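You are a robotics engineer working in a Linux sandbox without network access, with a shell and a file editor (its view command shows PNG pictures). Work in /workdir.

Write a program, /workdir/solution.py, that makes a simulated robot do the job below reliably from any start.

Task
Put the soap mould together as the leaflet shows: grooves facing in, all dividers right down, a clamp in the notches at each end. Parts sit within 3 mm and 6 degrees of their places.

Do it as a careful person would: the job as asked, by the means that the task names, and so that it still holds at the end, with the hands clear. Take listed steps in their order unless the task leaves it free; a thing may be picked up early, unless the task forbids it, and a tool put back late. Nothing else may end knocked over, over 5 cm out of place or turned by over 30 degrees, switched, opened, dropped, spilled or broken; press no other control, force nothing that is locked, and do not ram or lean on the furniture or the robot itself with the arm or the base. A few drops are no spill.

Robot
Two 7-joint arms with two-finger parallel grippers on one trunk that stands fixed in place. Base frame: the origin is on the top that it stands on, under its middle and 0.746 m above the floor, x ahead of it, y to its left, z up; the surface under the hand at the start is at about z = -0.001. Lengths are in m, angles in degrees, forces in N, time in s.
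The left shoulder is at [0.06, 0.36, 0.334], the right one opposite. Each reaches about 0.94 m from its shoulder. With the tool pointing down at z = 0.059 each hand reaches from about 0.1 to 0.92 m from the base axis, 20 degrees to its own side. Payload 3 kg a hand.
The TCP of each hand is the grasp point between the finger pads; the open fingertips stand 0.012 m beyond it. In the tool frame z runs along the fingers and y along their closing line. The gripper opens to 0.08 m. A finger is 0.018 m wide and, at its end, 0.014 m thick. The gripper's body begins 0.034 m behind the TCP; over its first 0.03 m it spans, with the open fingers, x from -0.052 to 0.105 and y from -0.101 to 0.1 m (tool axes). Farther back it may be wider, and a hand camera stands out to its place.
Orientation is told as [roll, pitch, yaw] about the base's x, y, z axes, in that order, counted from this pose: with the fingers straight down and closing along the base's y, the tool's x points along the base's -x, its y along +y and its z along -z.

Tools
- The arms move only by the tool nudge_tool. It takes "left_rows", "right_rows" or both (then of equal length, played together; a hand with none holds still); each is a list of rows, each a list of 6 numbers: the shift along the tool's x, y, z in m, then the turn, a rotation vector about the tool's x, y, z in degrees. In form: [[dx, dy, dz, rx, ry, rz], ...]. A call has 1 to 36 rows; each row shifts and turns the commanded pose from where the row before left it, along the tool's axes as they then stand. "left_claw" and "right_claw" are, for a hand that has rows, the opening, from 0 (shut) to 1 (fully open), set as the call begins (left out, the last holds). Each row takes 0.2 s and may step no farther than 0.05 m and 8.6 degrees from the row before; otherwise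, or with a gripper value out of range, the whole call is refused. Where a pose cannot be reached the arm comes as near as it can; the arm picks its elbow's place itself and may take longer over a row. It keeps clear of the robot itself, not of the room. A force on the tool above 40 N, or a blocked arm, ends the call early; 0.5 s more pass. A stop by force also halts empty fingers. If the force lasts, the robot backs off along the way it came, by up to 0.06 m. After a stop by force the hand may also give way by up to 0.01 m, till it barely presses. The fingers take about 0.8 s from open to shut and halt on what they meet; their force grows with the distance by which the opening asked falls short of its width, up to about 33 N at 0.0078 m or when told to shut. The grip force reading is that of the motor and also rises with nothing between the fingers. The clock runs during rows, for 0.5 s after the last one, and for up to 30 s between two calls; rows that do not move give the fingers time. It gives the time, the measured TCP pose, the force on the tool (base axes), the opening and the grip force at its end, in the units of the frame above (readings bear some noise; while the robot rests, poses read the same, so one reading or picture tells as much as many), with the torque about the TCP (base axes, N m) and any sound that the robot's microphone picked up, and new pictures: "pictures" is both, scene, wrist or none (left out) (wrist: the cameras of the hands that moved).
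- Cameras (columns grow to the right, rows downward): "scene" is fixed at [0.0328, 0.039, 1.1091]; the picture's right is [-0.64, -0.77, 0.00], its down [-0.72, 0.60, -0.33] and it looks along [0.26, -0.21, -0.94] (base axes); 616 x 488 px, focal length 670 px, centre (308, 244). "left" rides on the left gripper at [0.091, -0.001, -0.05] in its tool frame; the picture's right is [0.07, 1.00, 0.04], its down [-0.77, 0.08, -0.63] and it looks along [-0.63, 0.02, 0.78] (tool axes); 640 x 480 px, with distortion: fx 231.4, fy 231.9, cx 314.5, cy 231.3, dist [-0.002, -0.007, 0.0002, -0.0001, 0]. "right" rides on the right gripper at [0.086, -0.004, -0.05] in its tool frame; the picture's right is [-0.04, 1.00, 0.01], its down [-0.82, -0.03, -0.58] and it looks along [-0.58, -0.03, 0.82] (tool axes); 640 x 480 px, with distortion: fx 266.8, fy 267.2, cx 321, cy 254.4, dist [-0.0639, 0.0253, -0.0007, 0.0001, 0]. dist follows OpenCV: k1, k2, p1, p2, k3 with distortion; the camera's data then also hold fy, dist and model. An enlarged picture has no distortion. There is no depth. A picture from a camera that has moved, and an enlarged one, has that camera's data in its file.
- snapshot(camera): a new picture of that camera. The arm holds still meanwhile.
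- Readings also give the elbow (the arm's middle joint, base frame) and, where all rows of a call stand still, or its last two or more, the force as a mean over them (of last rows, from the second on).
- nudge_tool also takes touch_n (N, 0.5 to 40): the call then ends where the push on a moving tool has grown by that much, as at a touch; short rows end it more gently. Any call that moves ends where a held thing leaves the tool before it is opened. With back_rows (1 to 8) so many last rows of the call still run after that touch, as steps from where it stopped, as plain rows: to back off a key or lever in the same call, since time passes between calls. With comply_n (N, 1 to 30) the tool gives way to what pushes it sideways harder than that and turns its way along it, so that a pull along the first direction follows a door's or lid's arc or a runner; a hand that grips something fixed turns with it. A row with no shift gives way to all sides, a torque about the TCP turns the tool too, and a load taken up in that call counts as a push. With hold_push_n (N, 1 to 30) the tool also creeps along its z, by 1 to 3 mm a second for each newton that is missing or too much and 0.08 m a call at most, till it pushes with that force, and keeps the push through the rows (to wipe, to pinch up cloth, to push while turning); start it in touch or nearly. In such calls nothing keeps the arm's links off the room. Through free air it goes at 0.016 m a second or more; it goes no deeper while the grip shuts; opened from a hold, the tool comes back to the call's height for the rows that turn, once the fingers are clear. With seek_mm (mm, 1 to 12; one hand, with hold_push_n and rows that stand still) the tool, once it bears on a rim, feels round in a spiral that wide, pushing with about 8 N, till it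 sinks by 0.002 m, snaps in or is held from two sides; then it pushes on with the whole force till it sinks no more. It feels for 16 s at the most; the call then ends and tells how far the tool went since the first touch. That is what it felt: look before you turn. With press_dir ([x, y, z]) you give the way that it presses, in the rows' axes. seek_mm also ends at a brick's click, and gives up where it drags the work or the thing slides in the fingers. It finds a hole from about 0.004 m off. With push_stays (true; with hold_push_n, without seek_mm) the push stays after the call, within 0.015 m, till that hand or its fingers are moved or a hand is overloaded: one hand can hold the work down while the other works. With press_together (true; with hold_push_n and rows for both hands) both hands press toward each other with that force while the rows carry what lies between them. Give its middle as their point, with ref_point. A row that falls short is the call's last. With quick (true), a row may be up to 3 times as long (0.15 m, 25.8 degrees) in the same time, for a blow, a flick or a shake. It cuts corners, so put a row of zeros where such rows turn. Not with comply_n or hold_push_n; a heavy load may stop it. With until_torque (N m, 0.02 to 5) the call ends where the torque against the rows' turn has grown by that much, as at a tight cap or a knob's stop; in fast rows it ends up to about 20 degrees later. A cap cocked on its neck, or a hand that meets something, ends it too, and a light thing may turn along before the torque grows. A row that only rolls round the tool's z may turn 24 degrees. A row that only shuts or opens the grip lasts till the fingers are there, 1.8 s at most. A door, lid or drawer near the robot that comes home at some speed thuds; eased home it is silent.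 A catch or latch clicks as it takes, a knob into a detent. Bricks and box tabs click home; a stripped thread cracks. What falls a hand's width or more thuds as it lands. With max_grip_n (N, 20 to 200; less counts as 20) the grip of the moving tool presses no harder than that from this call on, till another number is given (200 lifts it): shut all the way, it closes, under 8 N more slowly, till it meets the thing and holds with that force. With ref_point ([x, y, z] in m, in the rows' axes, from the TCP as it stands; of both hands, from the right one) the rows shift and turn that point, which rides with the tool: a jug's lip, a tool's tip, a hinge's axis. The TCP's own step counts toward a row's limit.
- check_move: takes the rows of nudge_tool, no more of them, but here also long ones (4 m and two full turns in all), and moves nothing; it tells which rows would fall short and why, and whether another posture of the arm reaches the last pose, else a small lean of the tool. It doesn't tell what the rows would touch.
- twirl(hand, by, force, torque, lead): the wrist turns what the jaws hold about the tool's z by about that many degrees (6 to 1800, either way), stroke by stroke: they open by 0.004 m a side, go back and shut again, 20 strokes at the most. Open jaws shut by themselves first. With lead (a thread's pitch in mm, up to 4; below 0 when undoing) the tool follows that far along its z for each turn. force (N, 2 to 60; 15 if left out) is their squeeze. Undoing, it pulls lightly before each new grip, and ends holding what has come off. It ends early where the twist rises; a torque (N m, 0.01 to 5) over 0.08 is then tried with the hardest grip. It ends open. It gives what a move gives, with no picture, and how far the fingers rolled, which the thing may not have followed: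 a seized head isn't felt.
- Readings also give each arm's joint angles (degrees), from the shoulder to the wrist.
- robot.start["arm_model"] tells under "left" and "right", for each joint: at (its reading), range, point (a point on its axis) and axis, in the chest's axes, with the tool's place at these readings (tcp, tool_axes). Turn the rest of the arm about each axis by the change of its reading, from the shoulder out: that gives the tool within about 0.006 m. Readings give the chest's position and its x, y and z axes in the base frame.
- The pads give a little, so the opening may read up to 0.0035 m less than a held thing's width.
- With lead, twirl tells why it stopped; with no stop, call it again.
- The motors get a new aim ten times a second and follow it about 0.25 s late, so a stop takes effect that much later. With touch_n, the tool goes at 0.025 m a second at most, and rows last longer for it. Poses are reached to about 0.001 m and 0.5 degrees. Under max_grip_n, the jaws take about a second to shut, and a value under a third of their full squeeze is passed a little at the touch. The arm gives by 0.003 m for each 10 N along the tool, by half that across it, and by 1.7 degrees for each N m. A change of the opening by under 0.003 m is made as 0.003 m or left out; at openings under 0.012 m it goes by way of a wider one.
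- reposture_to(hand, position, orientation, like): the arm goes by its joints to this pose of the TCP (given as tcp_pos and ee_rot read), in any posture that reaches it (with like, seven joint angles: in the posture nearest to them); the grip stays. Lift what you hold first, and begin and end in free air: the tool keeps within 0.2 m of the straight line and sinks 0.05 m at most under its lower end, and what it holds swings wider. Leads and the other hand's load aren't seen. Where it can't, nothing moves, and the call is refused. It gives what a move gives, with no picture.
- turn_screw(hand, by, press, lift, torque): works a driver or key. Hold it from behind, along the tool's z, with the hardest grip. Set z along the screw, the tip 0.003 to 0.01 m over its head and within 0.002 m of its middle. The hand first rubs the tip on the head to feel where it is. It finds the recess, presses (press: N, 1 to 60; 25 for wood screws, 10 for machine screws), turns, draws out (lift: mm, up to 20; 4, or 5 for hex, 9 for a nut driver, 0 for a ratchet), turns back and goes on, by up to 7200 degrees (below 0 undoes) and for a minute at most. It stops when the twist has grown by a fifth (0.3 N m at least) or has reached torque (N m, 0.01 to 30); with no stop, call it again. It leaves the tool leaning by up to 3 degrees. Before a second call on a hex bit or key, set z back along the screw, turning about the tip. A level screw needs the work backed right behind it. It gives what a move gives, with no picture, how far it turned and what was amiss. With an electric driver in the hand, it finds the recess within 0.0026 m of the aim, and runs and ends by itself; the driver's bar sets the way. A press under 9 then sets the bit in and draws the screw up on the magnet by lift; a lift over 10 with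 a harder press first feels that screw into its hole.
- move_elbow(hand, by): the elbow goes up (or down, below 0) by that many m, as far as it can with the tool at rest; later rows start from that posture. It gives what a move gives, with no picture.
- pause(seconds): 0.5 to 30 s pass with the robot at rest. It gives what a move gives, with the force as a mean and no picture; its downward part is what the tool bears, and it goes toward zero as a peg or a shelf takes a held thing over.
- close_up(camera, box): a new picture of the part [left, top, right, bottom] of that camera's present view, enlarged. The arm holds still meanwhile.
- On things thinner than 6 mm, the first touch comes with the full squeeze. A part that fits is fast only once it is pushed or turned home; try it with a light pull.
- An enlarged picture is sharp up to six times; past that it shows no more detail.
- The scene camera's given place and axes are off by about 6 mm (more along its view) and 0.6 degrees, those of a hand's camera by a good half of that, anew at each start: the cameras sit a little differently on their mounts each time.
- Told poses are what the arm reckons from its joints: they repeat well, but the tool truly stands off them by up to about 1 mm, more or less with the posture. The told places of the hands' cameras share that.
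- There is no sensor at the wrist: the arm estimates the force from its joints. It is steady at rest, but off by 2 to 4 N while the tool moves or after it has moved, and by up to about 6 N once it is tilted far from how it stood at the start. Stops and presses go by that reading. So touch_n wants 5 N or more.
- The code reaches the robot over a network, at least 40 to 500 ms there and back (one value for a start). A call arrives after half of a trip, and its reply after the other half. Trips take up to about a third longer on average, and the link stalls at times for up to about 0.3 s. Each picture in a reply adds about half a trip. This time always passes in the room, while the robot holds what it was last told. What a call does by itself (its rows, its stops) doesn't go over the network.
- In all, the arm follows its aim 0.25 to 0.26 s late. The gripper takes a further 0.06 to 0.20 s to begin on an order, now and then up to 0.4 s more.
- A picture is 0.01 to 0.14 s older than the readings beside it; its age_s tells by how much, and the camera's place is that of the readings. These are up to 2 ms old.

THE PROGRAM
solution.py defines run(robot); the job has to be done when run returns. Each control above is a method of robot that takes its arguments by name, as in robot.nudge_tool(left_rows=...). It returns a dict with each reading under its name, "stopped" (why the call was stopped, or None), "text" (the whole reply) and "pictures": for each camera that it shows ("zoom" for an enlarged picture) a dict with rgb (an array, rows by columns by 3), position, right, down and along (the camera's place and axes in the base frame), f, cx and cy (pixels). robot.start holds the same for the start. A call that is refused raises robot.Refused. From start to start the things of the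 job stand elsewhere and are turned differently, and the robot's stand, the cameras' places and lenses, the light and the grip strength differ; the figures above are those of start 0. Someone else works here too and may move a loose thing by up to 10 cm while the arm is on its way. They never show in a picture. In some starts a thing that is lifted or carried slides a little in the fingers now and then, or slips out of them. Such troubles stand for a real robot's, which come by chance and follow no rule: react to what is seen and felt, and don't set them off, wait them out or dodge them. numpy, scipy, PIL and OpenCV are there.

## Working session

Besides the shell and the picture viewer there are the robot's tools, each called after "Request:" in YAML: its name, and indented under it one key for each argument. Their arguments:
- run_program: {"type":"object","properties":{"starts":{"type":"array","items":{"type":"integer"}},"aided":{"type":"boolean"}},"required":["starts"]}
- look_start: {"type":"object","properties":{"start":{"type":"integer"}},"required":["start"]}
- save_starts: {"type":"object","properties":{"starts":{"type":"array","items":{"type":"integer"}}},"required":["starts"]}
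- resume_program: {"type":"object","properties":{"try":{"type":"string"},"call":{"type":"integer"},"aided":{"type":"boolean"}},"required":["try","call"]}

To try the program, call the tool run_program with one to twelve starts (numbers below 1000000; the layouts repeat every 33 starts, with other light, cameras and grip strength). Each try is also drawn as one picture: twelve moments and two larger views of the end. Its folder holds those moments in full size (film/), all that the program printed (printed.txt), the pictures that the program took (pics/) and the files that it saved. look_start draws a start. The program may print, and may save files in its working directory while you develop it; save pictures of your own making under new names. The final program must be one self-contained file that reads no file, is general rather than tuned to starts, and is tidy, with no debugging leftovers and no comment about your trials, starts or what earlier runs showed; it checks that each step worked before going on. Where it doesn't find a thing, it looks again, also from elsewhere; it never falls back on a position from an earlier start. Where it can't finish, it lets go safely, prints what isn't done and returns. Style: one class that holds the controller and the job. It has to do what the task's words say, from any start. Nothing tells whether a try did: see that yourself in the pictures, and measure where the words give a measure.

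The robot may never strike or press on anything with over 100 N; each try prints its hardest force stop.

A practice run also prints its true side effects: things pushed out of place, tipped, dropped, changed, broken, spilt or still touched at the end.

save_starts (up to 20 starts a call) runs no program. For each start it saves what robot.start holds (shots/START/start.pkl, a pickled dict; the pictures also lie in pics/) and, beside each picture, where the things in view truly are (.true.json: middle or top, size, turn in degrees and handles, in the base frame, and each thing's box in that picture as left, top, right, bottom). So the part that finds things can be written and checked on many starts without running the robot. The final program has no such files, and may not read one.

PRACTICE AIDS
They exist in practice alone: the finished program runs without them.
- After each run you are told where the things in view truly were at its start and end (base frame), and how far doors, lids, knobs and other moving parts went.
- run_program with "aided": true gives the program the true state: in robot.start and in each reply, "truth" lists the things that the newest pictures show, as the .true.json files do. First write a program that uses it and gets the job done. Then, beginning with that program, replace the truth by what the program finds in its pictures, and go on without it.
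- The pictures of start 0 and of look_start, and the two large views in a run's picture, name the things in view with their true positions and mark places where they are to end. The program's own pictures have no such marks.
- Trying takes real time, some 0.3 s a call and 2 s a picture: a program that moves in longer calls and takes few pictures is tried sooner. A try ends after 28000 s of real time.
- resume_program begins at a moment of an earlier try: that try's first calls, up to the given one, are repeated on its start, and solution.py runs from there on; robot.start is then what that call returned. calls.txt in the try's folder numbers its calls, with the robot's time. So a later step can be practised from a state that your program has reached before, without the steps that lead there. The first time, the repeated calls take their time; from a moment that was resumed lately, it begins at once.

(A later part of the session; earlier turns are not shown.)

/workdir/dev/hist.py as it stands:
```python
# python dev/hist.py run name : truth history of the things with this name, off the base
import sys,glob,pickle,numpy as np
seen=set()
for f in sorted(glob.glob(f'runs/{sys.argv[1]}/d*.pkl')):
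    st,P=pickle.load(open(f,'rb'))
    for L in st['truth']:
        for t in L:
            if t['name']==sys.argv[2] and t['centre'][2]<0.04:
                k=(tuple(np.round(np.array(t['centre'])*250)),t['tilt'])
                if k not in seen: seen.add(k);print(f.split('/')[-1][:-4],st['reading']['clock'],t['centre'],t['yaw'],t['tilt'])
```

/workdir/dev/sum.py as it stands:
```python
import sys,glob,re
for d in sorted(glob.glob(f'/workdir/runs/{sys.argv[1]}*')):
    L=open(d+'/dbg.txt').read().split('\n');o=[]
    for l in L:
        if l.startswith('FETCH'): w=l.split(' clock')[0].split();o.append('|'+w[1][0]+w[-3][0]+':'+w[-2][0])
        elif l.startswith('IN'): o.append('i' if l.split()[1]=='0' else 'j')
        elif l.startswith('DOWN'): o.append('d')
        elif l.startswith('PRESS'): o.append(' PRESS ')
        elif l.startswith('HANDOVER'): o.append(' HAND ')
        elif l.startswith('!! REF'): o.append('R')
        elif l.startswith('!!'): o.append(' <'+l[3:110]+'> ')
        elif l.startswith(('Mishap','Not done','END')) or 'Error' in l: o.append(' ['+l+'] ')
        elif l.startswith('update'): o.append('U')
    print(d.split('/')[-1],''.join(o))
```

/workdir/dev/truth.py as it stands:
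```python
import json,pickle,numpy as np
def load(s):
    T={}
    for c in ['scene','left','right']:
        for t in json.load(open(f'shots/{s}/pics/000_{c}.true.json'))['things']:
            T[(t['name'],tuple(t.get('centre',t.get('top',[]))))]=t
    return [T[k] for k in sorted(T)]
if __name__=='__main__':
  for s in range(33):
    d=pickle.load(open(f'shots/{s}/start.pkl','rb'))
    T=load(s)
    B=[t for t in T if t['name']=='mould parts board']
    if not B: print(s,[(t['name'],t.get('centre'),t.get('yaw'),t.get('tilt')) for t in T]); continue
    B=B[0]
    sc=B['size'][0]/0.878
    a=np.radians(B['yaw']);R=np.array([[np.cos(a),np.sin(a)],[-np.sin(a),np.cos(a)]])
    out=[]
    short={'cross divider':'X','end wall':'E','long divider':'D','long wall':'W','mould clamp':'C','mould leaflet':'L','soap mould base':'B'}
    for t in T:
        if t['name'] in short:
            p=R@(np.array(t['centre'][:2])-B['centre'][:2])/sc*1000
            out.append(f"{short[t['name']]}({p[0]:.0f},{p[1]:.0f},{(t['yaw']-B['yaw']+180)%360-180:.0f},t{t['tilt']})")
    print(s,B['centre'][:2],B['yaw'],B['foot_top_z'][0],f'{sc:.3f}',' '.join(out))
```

```bash
cd /workdir && python dev/sum.py 023 | cut -c1-900; grep -n -E "FETCH cross|grasp .*cross|width|Mishap|found" runs/023_start39/dbg.txt | tail -40 | cut -c1-220; python dev/hist.py 023_start39 'cross divider'; cat dev/v.py; ls runs/023_start39 | head -100 | tr '\n' ' '
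```

```text
023_start39 |lw:rid|lw:lid|ew:lid|ew:r <220 nudge_tool stopped in row 6 (right hand): the held thing left the tool; the commanded pose is now the m>  [Mishap: the end wall has slipped out of the fingers] UU|ew:rid|ld:rid|cd:lijd|cd:lijd|cd:l [Mishap: the cross divider is not where it was] UU|cd:l [Mishap: the fingers missed the cross divider] UU|cd:l [Mishap: the fingers missed the cross divider] RUU|cd:l [Mishap: the fingers missed the cross divider] RUU|cd:l [Mishap: the fingers missed the cross divider] RUU|cd:l [Mishap: the fingers missed the cross divider] R <670 nudge_tool None | ["right hand out of reach, approached as far as the arm can: row 12 (row 12: the arm > R <673 nudge_tool None | ["right hand out of reach, approached as far as the arm can: row 6 (row 6: the arm wo> RURU|cd:l [Mishap: the fingers missed the cross divider]  [END real 1504 cpu 113 call 719 BAD [[1.0, 1.0], [
023_start45 |lw:rUid|lw:rid|ew:lid|ew:rid|ld:r [Mishap: the long divider is not where it was] RUU|ld:lid|cd:l [Mishap: the cross divider is not where it was] UU|cd:lRijd|cd:lijd [Mishap: no hand can take a cross divider] RUU|cd:l HAND ijd|cc:lij|cc:rijU [END real 1227 cpu 87 call 695 OK [1.7 0.7]] 
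023_start55 |lw:rUid|lw:l [Mishap: the long wall is not where it was] UUU|lw:rid|ew:lid|ew:rid|ld:lid|cd:l <411 nudge_tool stopped in row 5 (left hand): the held thing left the tool; the commanded pose is now the me>  [Mishap: the cross divider has slipped out of the fingers] UU|cd:lijd|cd:lijd|cd:l HAND ijd|cc:r [Mishap: the right arm finds no way] Uij|cc:rR <686 nudge_tool None | ["right hand out of reach, approached as far as the arm can: row 18 (row 18: the arm > R <689 nudge_tool None | ["right hand out of reach, approached as far as the arm can: row 6 (row 6: the arm wo>  <691 nudge_tool None | ["right hand out of reach, approached as far as the arm can: row 1 (row 1: the arm wo>  <692 nudge_tool None | ["right hand out of reach, approached as far as the arm can: row 1 (row 1: the arm wo>  [Mishap: the fingers missed the clamp] UU|cc:lRRijU [END real 1582 cpu 128 call 803 OK [1.5 1
023_start60 |lw:l [Mishap: the fingers missed the long wall] RUU|lw:rid|lw:lidd|ew:rid|ew:rid|ld:lid|cd:rijd|cd:lijd|cd:rijd|cc:lij|cc:lijU [END real 1018 cpu 75 call 585 OK [1.5 0.6]] 
023_start61 |lw:rid|lw:rid|ew:lid|ew:lid|ld:ridd|cd:lijd|cd:lijd|cd:lUijd|cc:lij|cc:rijU [END real 1032 cpu 81 call 572 OK [1.9 0.4]] 
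023_start63 |lw:rUidU|lw:rRid|ew:lid|ew:ridd|ld:rid|cd:lijd|cd:lijd|cd:lijd|cc:l [Mishap: the clamp is not where it was] RUU|cc:lij|cc:rijU [END real 1288 cpu 95 call 656 OK [1.1 0. ]] 
114:  width 0.0024 0.003 32.9 [0.4 0.4 -0.2 | -0.0 0.3 0.1] [-4.1, 0.6, 3.6]
129:FETCH cross divider left 3.3 clock 702.5 real 925 cpu 75 call 381
130:grasp 43 left cross divider 0.89 48.5 [0.0 -0.0 0.1 | -0.2 0.1 0.1] grip [29.7 0.0 18.7 | 0.0 0.0 180.0]
131:  width 0.0026 0.003 33.3 [0.6 0.1 -0.1 | -0.2 0.1 0.0] [-1.6, 1.1, 3.7]
146:FETCH cross divider left 6.7 clock 784.0 real 1055 cpu 81 call 434
147:grasp 51 left cross divider 0.09 48.5 [0.0 0.0 0.0 | -0.0 -0.0 -0.0] grip [-19.8 0.0 20.4 | 0.0 20.0 0.0]
148:Mishap: the cross divider is not where it was
152:found cross divider 0.32 0.39 58.0 err[173.9 114.0 -10.2 | -113.4 -123.8 6.7]
154:found cross divider 0.82 0.82 315.5 err[-0.5 0.2 -0.0 | 55.2 0.0 -0.2]
156:FETCH cross divider left 17.9 clock 893.7 real 1131 cpu 90 call 478
157:grasp 54 left cross divider 0.86 55.0 [-0.1 0.3 -1.0 | 0.4 0.0 -0.0] grip [53.3 10.5 -0.0 | -0.0 127.3 127.3]
158:  width 0.0574 0.0515 0.1 [-0.1 -0.0 -12.7 | -0.2 0.0 0.0] [-3.2, 0.3, 1.6]
159:Mishap: the fingers missed the cross divider
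163:FETCH cross divider left 23.9 clock 988.4 real 1197 cpu 95 call 520
164:grasp 57 left cross divider 0.87 54.5 [0.0 0.1 -0.4 | -1.2 0.1 -0.1] grip [-21.3 11.5 -0.0 | -89.8 -7.9 7.9]
165:  width 0.0574 0.0515 0.1 [0.5 -1.1 -12.8 | 0.2 0.1 -0.2] [-3.7, 0.5, 2.6]
166:Mishap: the fingers missed the cross divider
168:!! REFUSED reposture_to it found no way there; nothing moved
172:FETCH cross divider left 33.6 clock 1089.1 real 1267 cpu 99 call 565
173:grasp 60 left cross divider 0.85 55.0 [-0.2 0.4 -0.1 | -0.3 -0.2 0.1] grip [42.7 10.5 -0.0 | -0.0 127.3 127.3]
174:  width 0.0576 0.0515 0.2 [0.5 0.7 -12.0 | -0.2 0.1 0.1] [-2.9, 1.3, 1.4]
175:Mishap: the fingers missed the cross divider
177:!! REFUSED reposture_to it found no way there; nothing moved
182:FETCH cross divider left 36.2 clock 1185.0 real 1333 cpu 104 call 608
183:grasp 63 left cross divider 0.85 55.0 [-0.1 0.1 -0.1 | -1.4 -0.1 -0.2] grip [-42.7 10.5 -0.0 | -90.0 -0.0 -0.0]
184:  width 0.0576 0.0515 0.1 [0.1 -0.3 -14.1 | -0.3 -0.2 -0.1] [-2.9, 2.6, 4.7]
185:Mishap: the fingers missed the cross divider
187:!! REFUSED reposture_to it found no way there; nothing moved
191:FETCH cross divider left 38.3 clock 1278.6 real 1397 cpu 107 call 651
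192:grasp 66 left cross divider 0.86 54.5 [-0.2 0.3 -0.3 | -1.0 -0.0 -0.2] grip [0.0 11.5 -0.0 | 10.7 -122.0 -122.0]
193:  width 0.0576 0.0515 0.2 [0.8 0.7 -11.7 | 0.2 -0.3 -0.3] [-3.7, 1.4, 2.3]
194:Mishap: the fingers missed the cross divider
196:!! REFUSED reposture_to it found no way there; nothing moved
199:!! REFUSED reposture_to it found no way there; nothing moved
202:!! REFUSED reposture_to it found no way there; nothing moved
205:!! REFUSED reposture_to it found no way there; nothing moved
208:FETCH cross divider left 47.4 clock 1410.3 real 1484 cpu 113 call 707
209:grasp 69 left cross divider 0.87 54.5 [0.1 0.1 -0.4 | 0.4 -0.3 -0.1] grip [-21.3 10.5 -0.0 | -0.0 127.3 127.3]
210:  width 0.0574 0.0515 0.1 [-0.4 -0.6 -12.4 | 0.2 -0.2 -0.1] [-2.9, -0.4, 0.2]
211:Mishap: the fingers missed the cross divider
d001_survey 144.4 [0.277, -0.183, 0.034] 3.0 4
d001_survey 144.4 [0.279, -0.218, 0.034] 3.0 4
d001_survey 144.4 [0.301, -0.247, 0.033] 1.0 11
d006_m 211.5 [0.301, -0.247, 0.033] 1.0 12
d012_m 304.0 [0.301, -0.247, 0.033] 1.0 13
d017_m 373.6 [0.301, -0.247, 0.033] 1.0 14
d021_update 442.0 [0.301, -0.248, 0.033] 1.0 16
d024_m 528.6 [0.301, -0.249, 0.023] 3.0 56
d046_m 757.1 [0.301, -0.249, 0.023] 3.0 55
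# python dev/v.py cols run:n[:i,j] ...
exec(open('dev/off.py').read())
ims=[]
for a in sys.argv[2:]:
    r,n,*k=a.split(':');m,P=state(f'runs/{r}/d{int(n):03d}_*')
    for i in (map(int,k[0].split(',')) if k and k[0] else range(len(P))): ims.append(overlay(m,P[i],[] if len(k)>1 else [t for t in m.things if t.kind!='leaflet']))
sheet(ims,int(sys.argv[1]))
calls.txt d001_survey.pkl d002_pick.pkl d003_m.pkl d004_m.pkl d005_m.pkl d006_m.pkl d007_m.pkl d008_pick.pkl d009_m.pkl d010_m.pkl d011_m.pkl d012_m.pkl d013_m.pkl d014_pick.pkl d015_m.pkl d016_m.pkl d017_m.pkl d018_m.pkl d019_m.pkl d020_pick.pkl d021_update.pkl d022_update.pkl d023_pick.pkl d024_m.pkl d025_m.pkl d026_m.pkl d027_m.pkl d028_m.pkl d029_pick.pkl d030_m.pkl d031_m.pkl d032_m.pkl d033_m.pkl d034_m.pkl d035_pick.pkl d036_m.pkl d037_m.pkl d038_m.pkl d039_m.pkl d040_m.pkl d041_m.pkl d042_m.pkl d043_pick.pkl d044_m.pkl d045_m.pkl d046_m.pkl d047_m.pkl d048_m.pkl d049_m.pkl d050_m.pkl d051_pick.pkl d052_update.pkl d053_update.pkl d054_pick.pkl d055_update.pkl d056_update.pkl d057_pick.pkl d058_update.pkl d059_update.pkl d060_pick.pkl d061_update.pkl d062_update.pkl d063_pick.pkl d064_update.pkl d065_update.pkl d066_pick.pkl d067_update.pkl d068_update.pkl d069_pick.pkl dbg.txt film film.png pics printed.txt solution.py 
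```

```bash
cd /workdir && export OPENBLAS_NUM_THREADS=1 && cat dev/off.py | head -60; python dev/v.py 2 023_start39:55:0,1,2: 023_start39:54:0:
```

```text
import sys,pickle,glob,time
sys.path.insert(0,'dev')
from truth import load
exec(''.join(open(f).read() for f in sorted(glob.glob('src/[a-x]_*.py'))))
print=builtins.print
np.set_printoptions(precision=2,suppress=True,linewidth=170)
NAME={'soap mould base':'base','mould clamp':'clamp','mould leaflet':'leaflet'}
def truths(T):
    out=[]
    for t in T:
        k=NAME.get(t['name'],t['name'])
        if k in DESIGN:
            P=pose(*t['centre'],yaw=t['yaw']+90*(k=='clamp'),roll=180*(t['tilt']>170))
            if k=='leaflet': P=P@pose(0,-0.02,0.002,roll=-30)
            out.append((k,P))
    return out
def terr(k,P,TT):
    c=[Q for kk,Q in TT if kk==k]
    if not c: return 'none'
    Q=min(c,key=lambda Q:norm(Q[:3,3]-P[:3,3]));v=untwist(inv(Q)@P)
    return f'{(v[:3]*1e3).round(1)} {np.degrees(v[3:]).round(1)}'
def survey(d):
    D=pickle.load(open(d+'/survey.pkl','rb'))
    m=MouldAssembler(Record(start=D['start']))
    tools={};P=[]
    for p in D['P']:
        told=p.pop('told');t=tools.setdefault(told.tobytes(),link(told.copy(),told=told,slack=m.tool['left'].slack))
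        P.append(Record(tool=t,**p))
    return m,P,truths(load(int(d.split('start')[-1])%33))
def overlay(m,p,things,k=1):
    im=cv2.resize(p.rgb,None,fx=k,fy=k,interpolation=cv2.INTER_CUBIC)
    for t in things:
        tr=m.trace(p,t,{},np.zeros((1,1)))
        if not tr: continue
        sh=m.shapes[t.kind];ag=m.agreement(tr,0*tr.blur,1.3).max(1)
        e=np.dstack([x.reshape(2,-1) for x in m.project(p,where(t),np.r_[sh.middle-sh.arm*.5,sh.middle+sh.arm*.5])[:2]])[:,tr.piece]
        for a,b,g in zip(*((e+.5)*k-.5),ag): cv2.line(im,np.int32(a*16),np.int32(b*16),(255*(1-g),255*g,0),1,cv2.LINE_AA,4)
    return im[::-1,::-1]
def sheet(ims,cols,name='dev/a.png'):
    ims=list(ims)+[ims[0]*0]*(-len(ims)%cols)
    cv2.imwrite(name,np.vstack([np.hstack(ims[i:i+cols]) for i in range(0,len(ims),cols)])[...,::-1])
def plotlines(L,name='dev/b.png'):
    im=np.zeros((600,1500,3),np.uint8)
    for l in L:
        c=cv2.applyColorMap(np.uint8([[np.clip((l[:,2].mean()+.01)/.09*255,0,255)]]),cv2.COLORMAP_JET)[0,0]
        a,b=np.int32(np.c_[750-l[:,1]*1e3,700-l[:,0]*1e3]*16);cv2.line(im,a,b,c.tolist(),1,cv2.LINE_AA,4)
    cv2.imwrite(name,im)
def state(f):
    st,P=pickle.load(open(glob.glob(f)[0],'rb'))
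    m=MouldAssembler.__new__(MouldAssembler);vars(m).update(st);m.set_scale(m.scale)
    for p in P: p.rgb=cv2.imdecode(p.rgb,1)
    return m,P
```

View /workdir/dev/a.png

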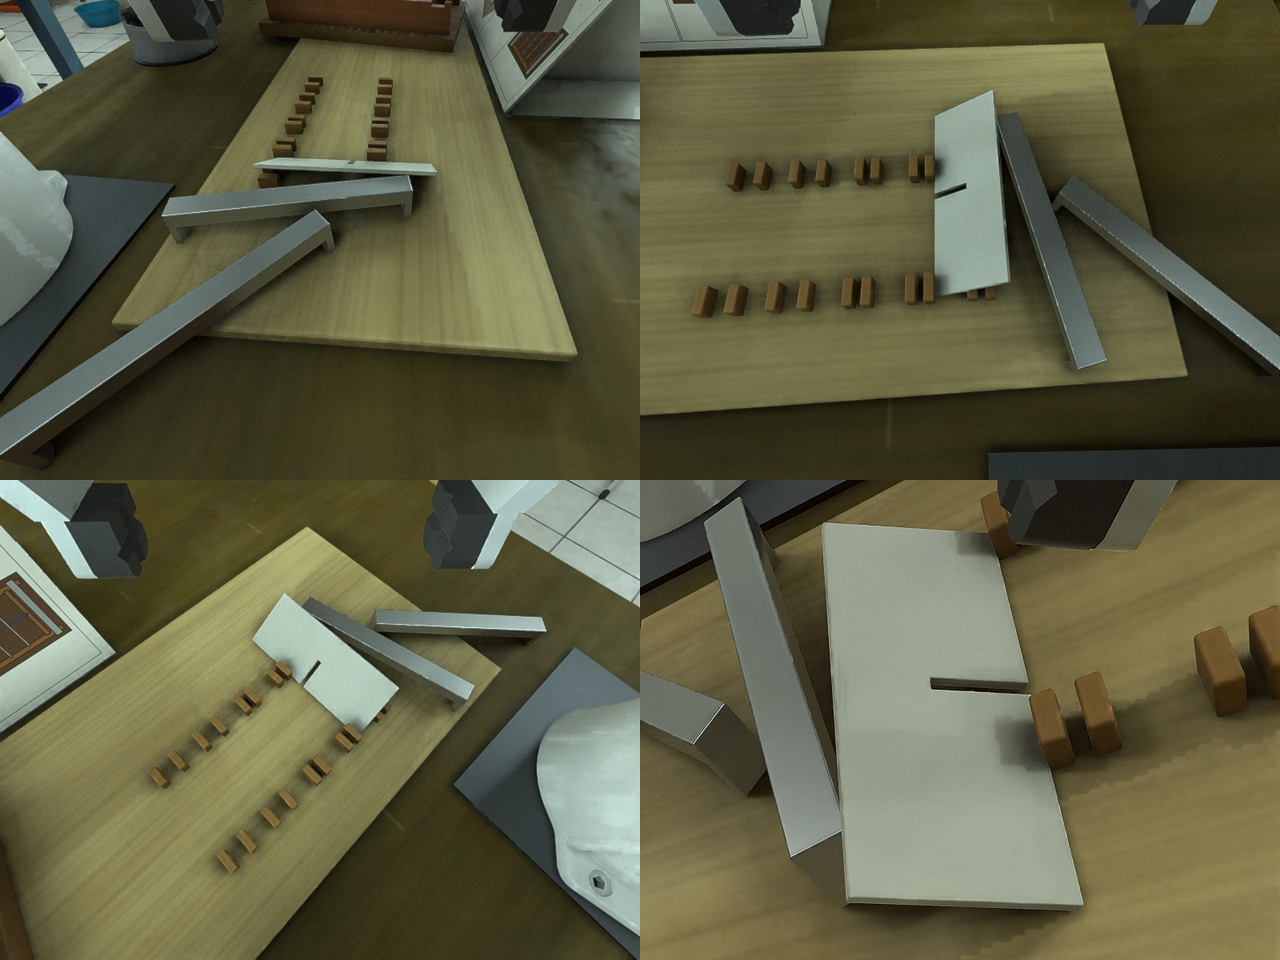

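```bash
cd /workdir && grep -n -A40 "FETCH clamp" runs/023_start55/dbg.txt | grep -v -E "   m |over|IN " | cut -c1-330 | head -50; grep -h -A1 REFUSED runs/023_*/dbg.txt | grep -v -E "^--|REFUSED" | cut -c1-250
```

```text
219:FETCH clamp right 7.8 clock 923.6 real 1261 cpu 103 call 611
220-grasp 66 right clamp 0.76 42.0 [1.7 -0.6 -0.6 | 0.3 -0.5 -0.0] grip [-40.5 0.0 19.8 | 0.0 -32.0 0.0]
221-  width 0.0149 0.0154 26.0 [-0.3 0.2 -0.3 | -0.2 -0.1 0.2] [2.2, -0.1, 0.9]
222-  pull 0.9 [ 2.2  0.8 -2.9]
223-Mishap: the right arm finds no way
224-    real 1294 cpu 109 call 620
225-update 67 6 base:65/487 long w:74/472 cross :93/160 end wa:89/150 cross :94/162 end wa:82/157 clamp:80/2 long d:74/258 long w:76/459 cross :92/150
227-  choose clamp [-3, 19, 3, -1, -6, -19]
238-SEAT True [[0.9, -0.1, -0.5], [0.9, 0.2, -0.5]]
239:FETCH clamp right 9.7 clock 1037.4 real 1415 cpu 119 call 684
240-!! REFUSED reposture_to it found no way there; nothing moved
241-    right [-46.0, 38.0, 74.0, 156.0, -12.0, -1.0, -64.0] -> [-121.0, 57.0, 105.0, 172.0, -64.0, 68.0, -145.0] other [-12.0, -40.0, 68.0, 152.0, -148.0, -19.0, -160.0] [ 0.301 -0.35   0.135] [ 95. 127. 155. 145. 121. 103.  92.  87.]
242-!! 686 nudge_tool None | ["right hand out of reach, approached as far as the arm can: row 18 (row 18: the arm would meet the robot's body; short by 0.012 m and 3.0 degrees)"]
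243-!! REFUSED reposture_to it found no way there; nothing moved
244-    right [-124.0, 66.0, 128.0, 170.0, -42.0, 80.0, -144.0] -> [-121.0, 57.0, 105.0, 172.0, -64.0, 68.0, -145.0] other [-12.0, -40.0, 68.0, 152.0, -148.0, -19.0, -160.0] [ 0.301 -0.35   0.135] [71. 72. 74. 77. 79. 82. 84. 87.]
245-!! 689 nudge_tool None | ["right hand out of reach, approached as far as the arm can: row 6 (row 6: the arm would meet the robot's body; short by 0.006 m and 0.0 degrees)"]
246-grasp 75 right clamp 0.74 42.0 [-1.0 0.8 -0.9 | 1.0 0.3 -0.1] grip [40.5 0.0 19.0 | 15.7 0.0 179.3]
247-!! 691 nudge_tool None | ["right hand out of reach, approached as far as the arm can: row 1 (row 1: the arm would meet the robot's body; short by 0.019 m and 0.0 degrees)"]
248-!! 692 nudge_tool None | ["right hand out of reach, approached as far as the arm can: row 1 (row 1: the arm would meet the robot's body; short by 0.005 m and 0.0 degrees)"]
249-  width 0.0267 0.0154 0.1 [-17.5 -2.2 -104.5 | -0.9 0.4 0.1] [1.9, 0.3, 1.2]
250-Mishap: the fingers missed the clamp
251-    real 1425 cpu 119 call 694
252-update 76 6 base:52/88 clamp:73/268 long w:97/3 clamp:98/1
253-update 77 6 base:63/409 long w:73/414 cross :93/158 end wa:79/136 cross :93/154 end wa:82/162 long d:81/270 long w:77/410 clamp:76/166 cross :92/144
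254:FETCH clamp left 13.1 clock 1125.9 real 1477 cpu 125 call 733
255-grasp 78 left clamp 0.71 42.0 [-1.2 0.2 -1.1 | 0.8 0.4 -0.1] grip [54.0 0.0 19.6 | 31.3 0.0 177.3]
256-  width 0.0149 0.0154 25.4 [0.5 0.3 -0.3 | 0.2 -0.3 -0.0] [2.0, -1.9, 1.8]
257-  pull 1.8 [ 1.8 -2.5 -1.4]
258-!! REFUSED reposture_to it found no way there; nothing moved
259-    left [110.0, 2.0, -51.0, 118.0, 108.0, 10.0, -151.0] -> [154.0, -22.0, -92.0, 140.0, 144.0, -24.0, -176.0] other [-1.0, -36.0, -34.0, 146.0, -21.0, 66.0, -21.0] [0.276 0.037 0.172] [198. 224. 251. 256. 259. 231. 201. 172.]
260-!! REFUSED reposture_to it found no way there; nothing moved
261-    left [73.0, -13.0, -13.0, 167.0, 38.0, 8.0, -63.0] -> [112.0, -12.0, -37.0, 160.0, 157.0, -10.0, -168.0] other [-1.0, -36.0, -34.0, 146.0, -21.0, 66.0, -21.0] [0.152 0.089 0.14 ] [207. 206. 190. 171. 150. 130. 112.  88.]
273-SEAT True [[0.1, 0.4, -0.1], [0.1, 0.7, -0.6]]
274-update 86 6 base:61/391 long w:74/375 cross :94/160 end wa:86/148 cross :92/164 end wa:79/161 clamp:75/243 long d:80/258 long w:70/355 clamp:78/183 cross :86/160
275-base None; leaflet None; long wall [-0.1 -0.4 -0.9 | 0.1 -0.1 0.2]; cross divider [-0.3 0.2 -0.5 | -0.6 -0.2 -0.2]; end wall [0.6 -0.2 -0.5 | -0.5 0.1 -0.3]; cross divider [0.4 0.2 -0.6 | 0.9 0.3 -0.3]; end wall [-0.1 -0.2 -0.6 | 0.4 -0.2 -0.1]; clamp [0.0 0.2 -0.5 | 0.9 0.3 0.1]; long divider [-0.4 -0.3 -0.6 | 0.5 -0.1 0.1]
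276-END real 1582 cpu 128 call 803 OK [1.5 1. ]
    right [-76.0, 81.0, 135.0, 148.0, -36.0, 104.0, 92.0] -> [-90.0, 90.0, 114.0, 171.0, -57.0, 94.0, 91.0] other [-0.0, -36.0, -34.0, 146.0, -21.0, 66.0, -20.0] [ 0.241 -0.217  0.221] [102.  91.  79.  68.  59.  52.  47.  40.]
    right [-0.0, -36.0, -35.0, 146.0, -22.0, 66.0, -21.0] -> [50.0, -89.0, -82.0, 172.0, -70.0, 82.0, -55.0] other [17.0, 28.0, 44.0, 131.0, -10.0, -1.0, -115.0] [ 0.322 -0.355  0.176] [184. 170. 146. 115.  91.  73.  63.  58.]
    right [-1.0, -36.0, -34.0, 146.0, -21.0, 66.0, -21.0] -> [59.0, -93.0, -72.0, 172.0, -69.0, 91.0, -35.0] other [-1.0, -36.0, -34.0, 146.0, -21.0, 66.0, -21.0] [ 0.317 -0.335  0.204] [184. 163. 146. 114.  87.  67.  53.  45.]
    right [-147.0, 79.0, 140.0, 150.0, -38.0, 102.0, -93.0] -> [-116.0, 96.0, 105.0, 172.0, -75.0, 96.0, -51.0] other [-1.0, -36.0, -34.0, 146.0, -21.0, 66.0, -21.0] [ 0.313 -0.325  0.189] [103.  87.  74.  62.  55.  47.  43.  43.]
    right [-124.0, 66.0, 126.0, 158.0, -46.0, 79.0, -70.0] -> [-116.0, 96.0, 105.0, 172.0, -75.0, 96.0, -51.0] other [-1.0, -36.0, -34.0, 146.0, -21.0, 66.0, -21.0] [ 0.313 -0.325  0.189] [91. 80. 71. 62. 54. 49. 45. 43.]
    right [53.0, -58.0, -12.0, 162.0, -19.0, 83.0, 18.0] -> [98.0, -69.0, -60.0, 172.0, -78.0, 93.0, -45.0] other [-1.0, -36.0, -34.0, 146.0, -21.0, 66.0, -21.0] [ 0.307 -0.228  0.207] [68. 50. 47. 59. 61. 50. 45. 49.]
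    left [112.0, -65.0, -36.0, 162.0, -41.0, 82.0, 108.0] -> [115.0, -59.0, -62.0, 172.0, -67.0, 67.0, 117.0] other [77.0, -48.0, -40.0, 174.0, -65.0, 68.0, -52.0] [0.19  0.111 0.184] [67. 68. 68. 68. 68. 68. 69. 70.]
    left [2.0, -34.0, -14.0, 172.0, -18.0, 46.0, -39.0] -> [52.0, -85.0, -67.0, 172.0, -67.0, 88.0, 25.0] other [-0.0, -36.0, -34.0, 146.0, -21.0, 66.0, -21.0] [0.315 0.373 0.205] [126. 110.  88.  70.  55.  45.  41.  42.]
    right [23.0, 65.0, 90.0, 45.0, -58.0, 134.0, -152.0] -> [16.0, 81.0, 93.0, 74.0, -63.0, 116.0, -135.0] other [52.0, -8.0, 2.0, 160.0, 0.0, 28.0, 52.0] [0.343 0.192 0.219] [95. 90. 79. 72. 65. 56. 49. 43.]
    right [59.0, -29.0, -12.0, 171.0, -3.0, 30.0, -207.0] -> [109.0, -51.0, -53.0, 172.0, -79.0, 73.0, -53.0] other [-1.0, -36.0, -34.0, 146.0, -21.0, 66.0, -21.0] [ 0.26  -0.131  0.2  ] [161. 159. 137. 115.  98.  88.  79.  75.]
    right [-46.0, 38.0, 74.0, 156.0, -12.0, -1.0, -64.0] -> [-121.0, 57.0, 105.0, 172.0, -64.0, 68.0, -145.0] other [-12.0, -40.0, 68.0, 152.0, -148.0, -19.0, -160.0] [ 0.301 -0.35   0.135] [ 95. 127. 155. 145. 121. 103.  92.  87.]
    right [-124.0, 66.0, 128.0, 170.0, -42.0, 80.0, -144.0] -> [-121.0, 57.0, 105.0, 172.0, -64.0, 68.0, -145.0] other [-12.0, -40.0, 68.0, 152.0, -148.0, -19.0, -160.0] [ 0.301 -0.35   0.135] [71. 72. 74. 77. 79. 82. 84. 87.]
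    left [110.0, 2.0, -51.0, 118.0, 108.0, 10.0, -151.0] -> [154.0, -22.0, -92.0, 140.0, 144.0, -24.0, -176.0] other [-1.0, -36.0, -34.0, 146.0, -21.0, 66.0, -21.0] [0.276 0.037 0.172] [198. 224. 251. 256. 259. 231. 201. 172.]
    left [73.0, -13.0, -13.0, 167.0, 38.0, 8.0, -63.0] -> [112.0, -12.0, -37.0, 160.0, 157.0, -10.0, -168.0] other [-1.0, -36.0, -34.0, 146.0, -21.0, 66.0, -21.0] [0.152 0.089 0.14 ] [207. 206. 190. 171. 150. 130. 112.  88.]
    left [-25.0, -24.0, 1.0, 166.0, -17.0, 44.0, -53.0] -> [27.0, -91.0, -69.0, 172.0, -71.0, 89.0, 19.0] other [-1.0, -36.0, -34.0, 146.0, -21.0, 66.0, -21.0] [0.299 0.488 0.213] [146. 147. 135. 107.  84.  67.  58.  56.]
    right [40.0, 19.0, -3.0, 92.0, 16.0, 89.0, 34.0] -> [74.0, 30.0, 0.0, 109.0, 7.0, 32.0, -28.0] other [-1.0, -36.0, -34.0, 146.0, -21.0, 66.0, -21.0] [0.237 0.28  0.142] [362. 325. 280. 229. 177. 121.  69.  27.]
    right [-71.0, 78.0, 129.0, 157.0, -41.0, 89.0, 111.0] -> [-108.0, 96.0, 109.0, 172.0, -62.0, 99.0, 85.0] other [-1.0, -36.0, -34.0, 146.0, -21.0, 66.0, -21.0] [ 0.273 -0.289  0.207] [66. 60. 54. 51. 50. 49. 49. 49.]
```

```bash
cd /workdir && grep reposture runs/023_start55/calls.txt | head -3 | cut -c1-400; cat dev/fake.py
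```

```text
3 4.8 s reposture_to
4 7.5 s reposture_to
7 10.3 s reposture_to
exec(open('dev/off.py').read())
DS.save=False
VERB='-v' in sys.argv
LOG=[]
def dbg(*a,**k):
    if VERB: print(*a,**k)
    if a and a[0] in('FETCH',): LOG.append(f'{a[1][0]}{a[1].split()[-1][0]}:{a[2][0]}{a[3]}')
    if a and a[0] in('HANDOVER','PRESS'): LOG.append(a[0])
class Fake:
    class Refused(Exception): pass
    def __init__(s,n):
        s.start=pickle.load(open(f'shots/{n}/start.pkl','rb'));s.q={h:PARKED.copy() for h in HANDS};s.w={h:.08 for h in HANDS};s.m=None;s.minroom=[1,1]
    def rd(s):
        r={'stopped':None,'text':'','clock':0}
        for h in HANDS:
            T=arm_shape(h,s.q[h])[0][0]
            r.update({h+'_tcp_pos':T[:3,3],h+'_ee_rot':Rotation.from_matrix((T@TOOL_DOWN)[:3,:3]).as_euler('xyz',degrees=True),h+'_joint angles':s.q[h],h+'_gripper_width':s.w[h],h+'_grasp_force':0,h+'_ft_force':[0,0,0]})
        return r
    def nudge_tool(s,**k):
        for h in HANDS:
            if h+'_claw' in k: s.w[h]=k[h+'_claw']*.08 or s.next_w
            T=arm_shape(h,s.q[h])[0][0]
            for row in k.get(h+'_rows',[]):
                if not any(row): continue
                T=T@twist(np.r_[row[:3],np.radians(row[3:])]);J=adjust_arm(h,s.q[h],T)
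                if not len(J) or abs(J-s.q[h]).max(1).min()>30: LOG.append('SHORT'*(LOG[-1] not in('SHORT','')));dbg('SHORT',h,s.q[h].round(),T[:3,3].round(3),len(J));break
                s.q[h]=J[norm(J-s.q[h],axis=1).argmin()]
        return s.rd()
    def reposture_to(s,hand,position,orientation,like):
        s.q[hand]=np.array(like);return s.rd()
def setup(n):
    r=Fake(n);m=MouldAssembler(r);m.reading=r.rd();T=load(n);TT=truths(T)
    b=[t for t in T if t['name']=='soap mould base'][0];m.set_scale(b['size'][0]/.29)
    for h in HANDS: m.note_tool(h,m.told(h))
    def survey():
        m.things=[link(P,kind=k,seat=None,failures=0,presses=0) for k,P in TT]
        m.base=[t for t in m.things if t.kind=='base'][0];m.table=m.base.local[2,3]-m.shapes['base'].half[2]-BOARD_THICKNESS
        for k in COUNT: COUNT[k]=COUNT0[k]
        for k in COUNT:
            while m.missing()[k]: m.things.append(link(pose(.4,.45,.04),kind=k,seat=None,failures=0,presses=0))
    def fit(pictures,things,**k):
        for t in things: t.quality=.8;t.seen=100;t.evidence=40
    g=m.grasp
    def grasp(hand,part,grip): r.next_w=grip.width;g(hand,part,grip);r.next_w=0
    p=m.press
    def press(part): p(part);part.local=part.way
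    w=m.watch
    def watch(hand,spots,*a):
        w(hand,spots,*a);C=where(m.tool[hand])@m.mount[hand].local
        hid=m.hidden(spots,C[:3,3],[(where(m.tool[h]),m.opening(h)) for h in HANDS],[t for t in m.things if t.kind=='leaflet']).sum()
        LOG.append(f'w{norm(C[:3,3]-spots.mean(0))*100:.0f}'+'!'*hid)
    m.survey=survey;m.fit=fit;m.shoot=lambda h,b:[0];m.grasp=grasp;m.press=press;m.watch=watch
    return m,r
COUNT0=dict(COUNT)
if __name__=='__main__':
  for n in [int(a) for a in sys.argv[1:] if a!='-v']:
    t=time.time();m,r=setup(n);LOG.clear();MOST_MISHAPS=2
    import io,contextlib
    o=io.StringIO()
    with contextlib.redirect_stdout(sys.stdout if VERB else o): m.work()
    print(n,f'{time.time()-t:.0f}s',' '.join(LOG).replace(' PRESS',''),o.getvalue().replace('The mould is put together.\n',''),flush=True)
```

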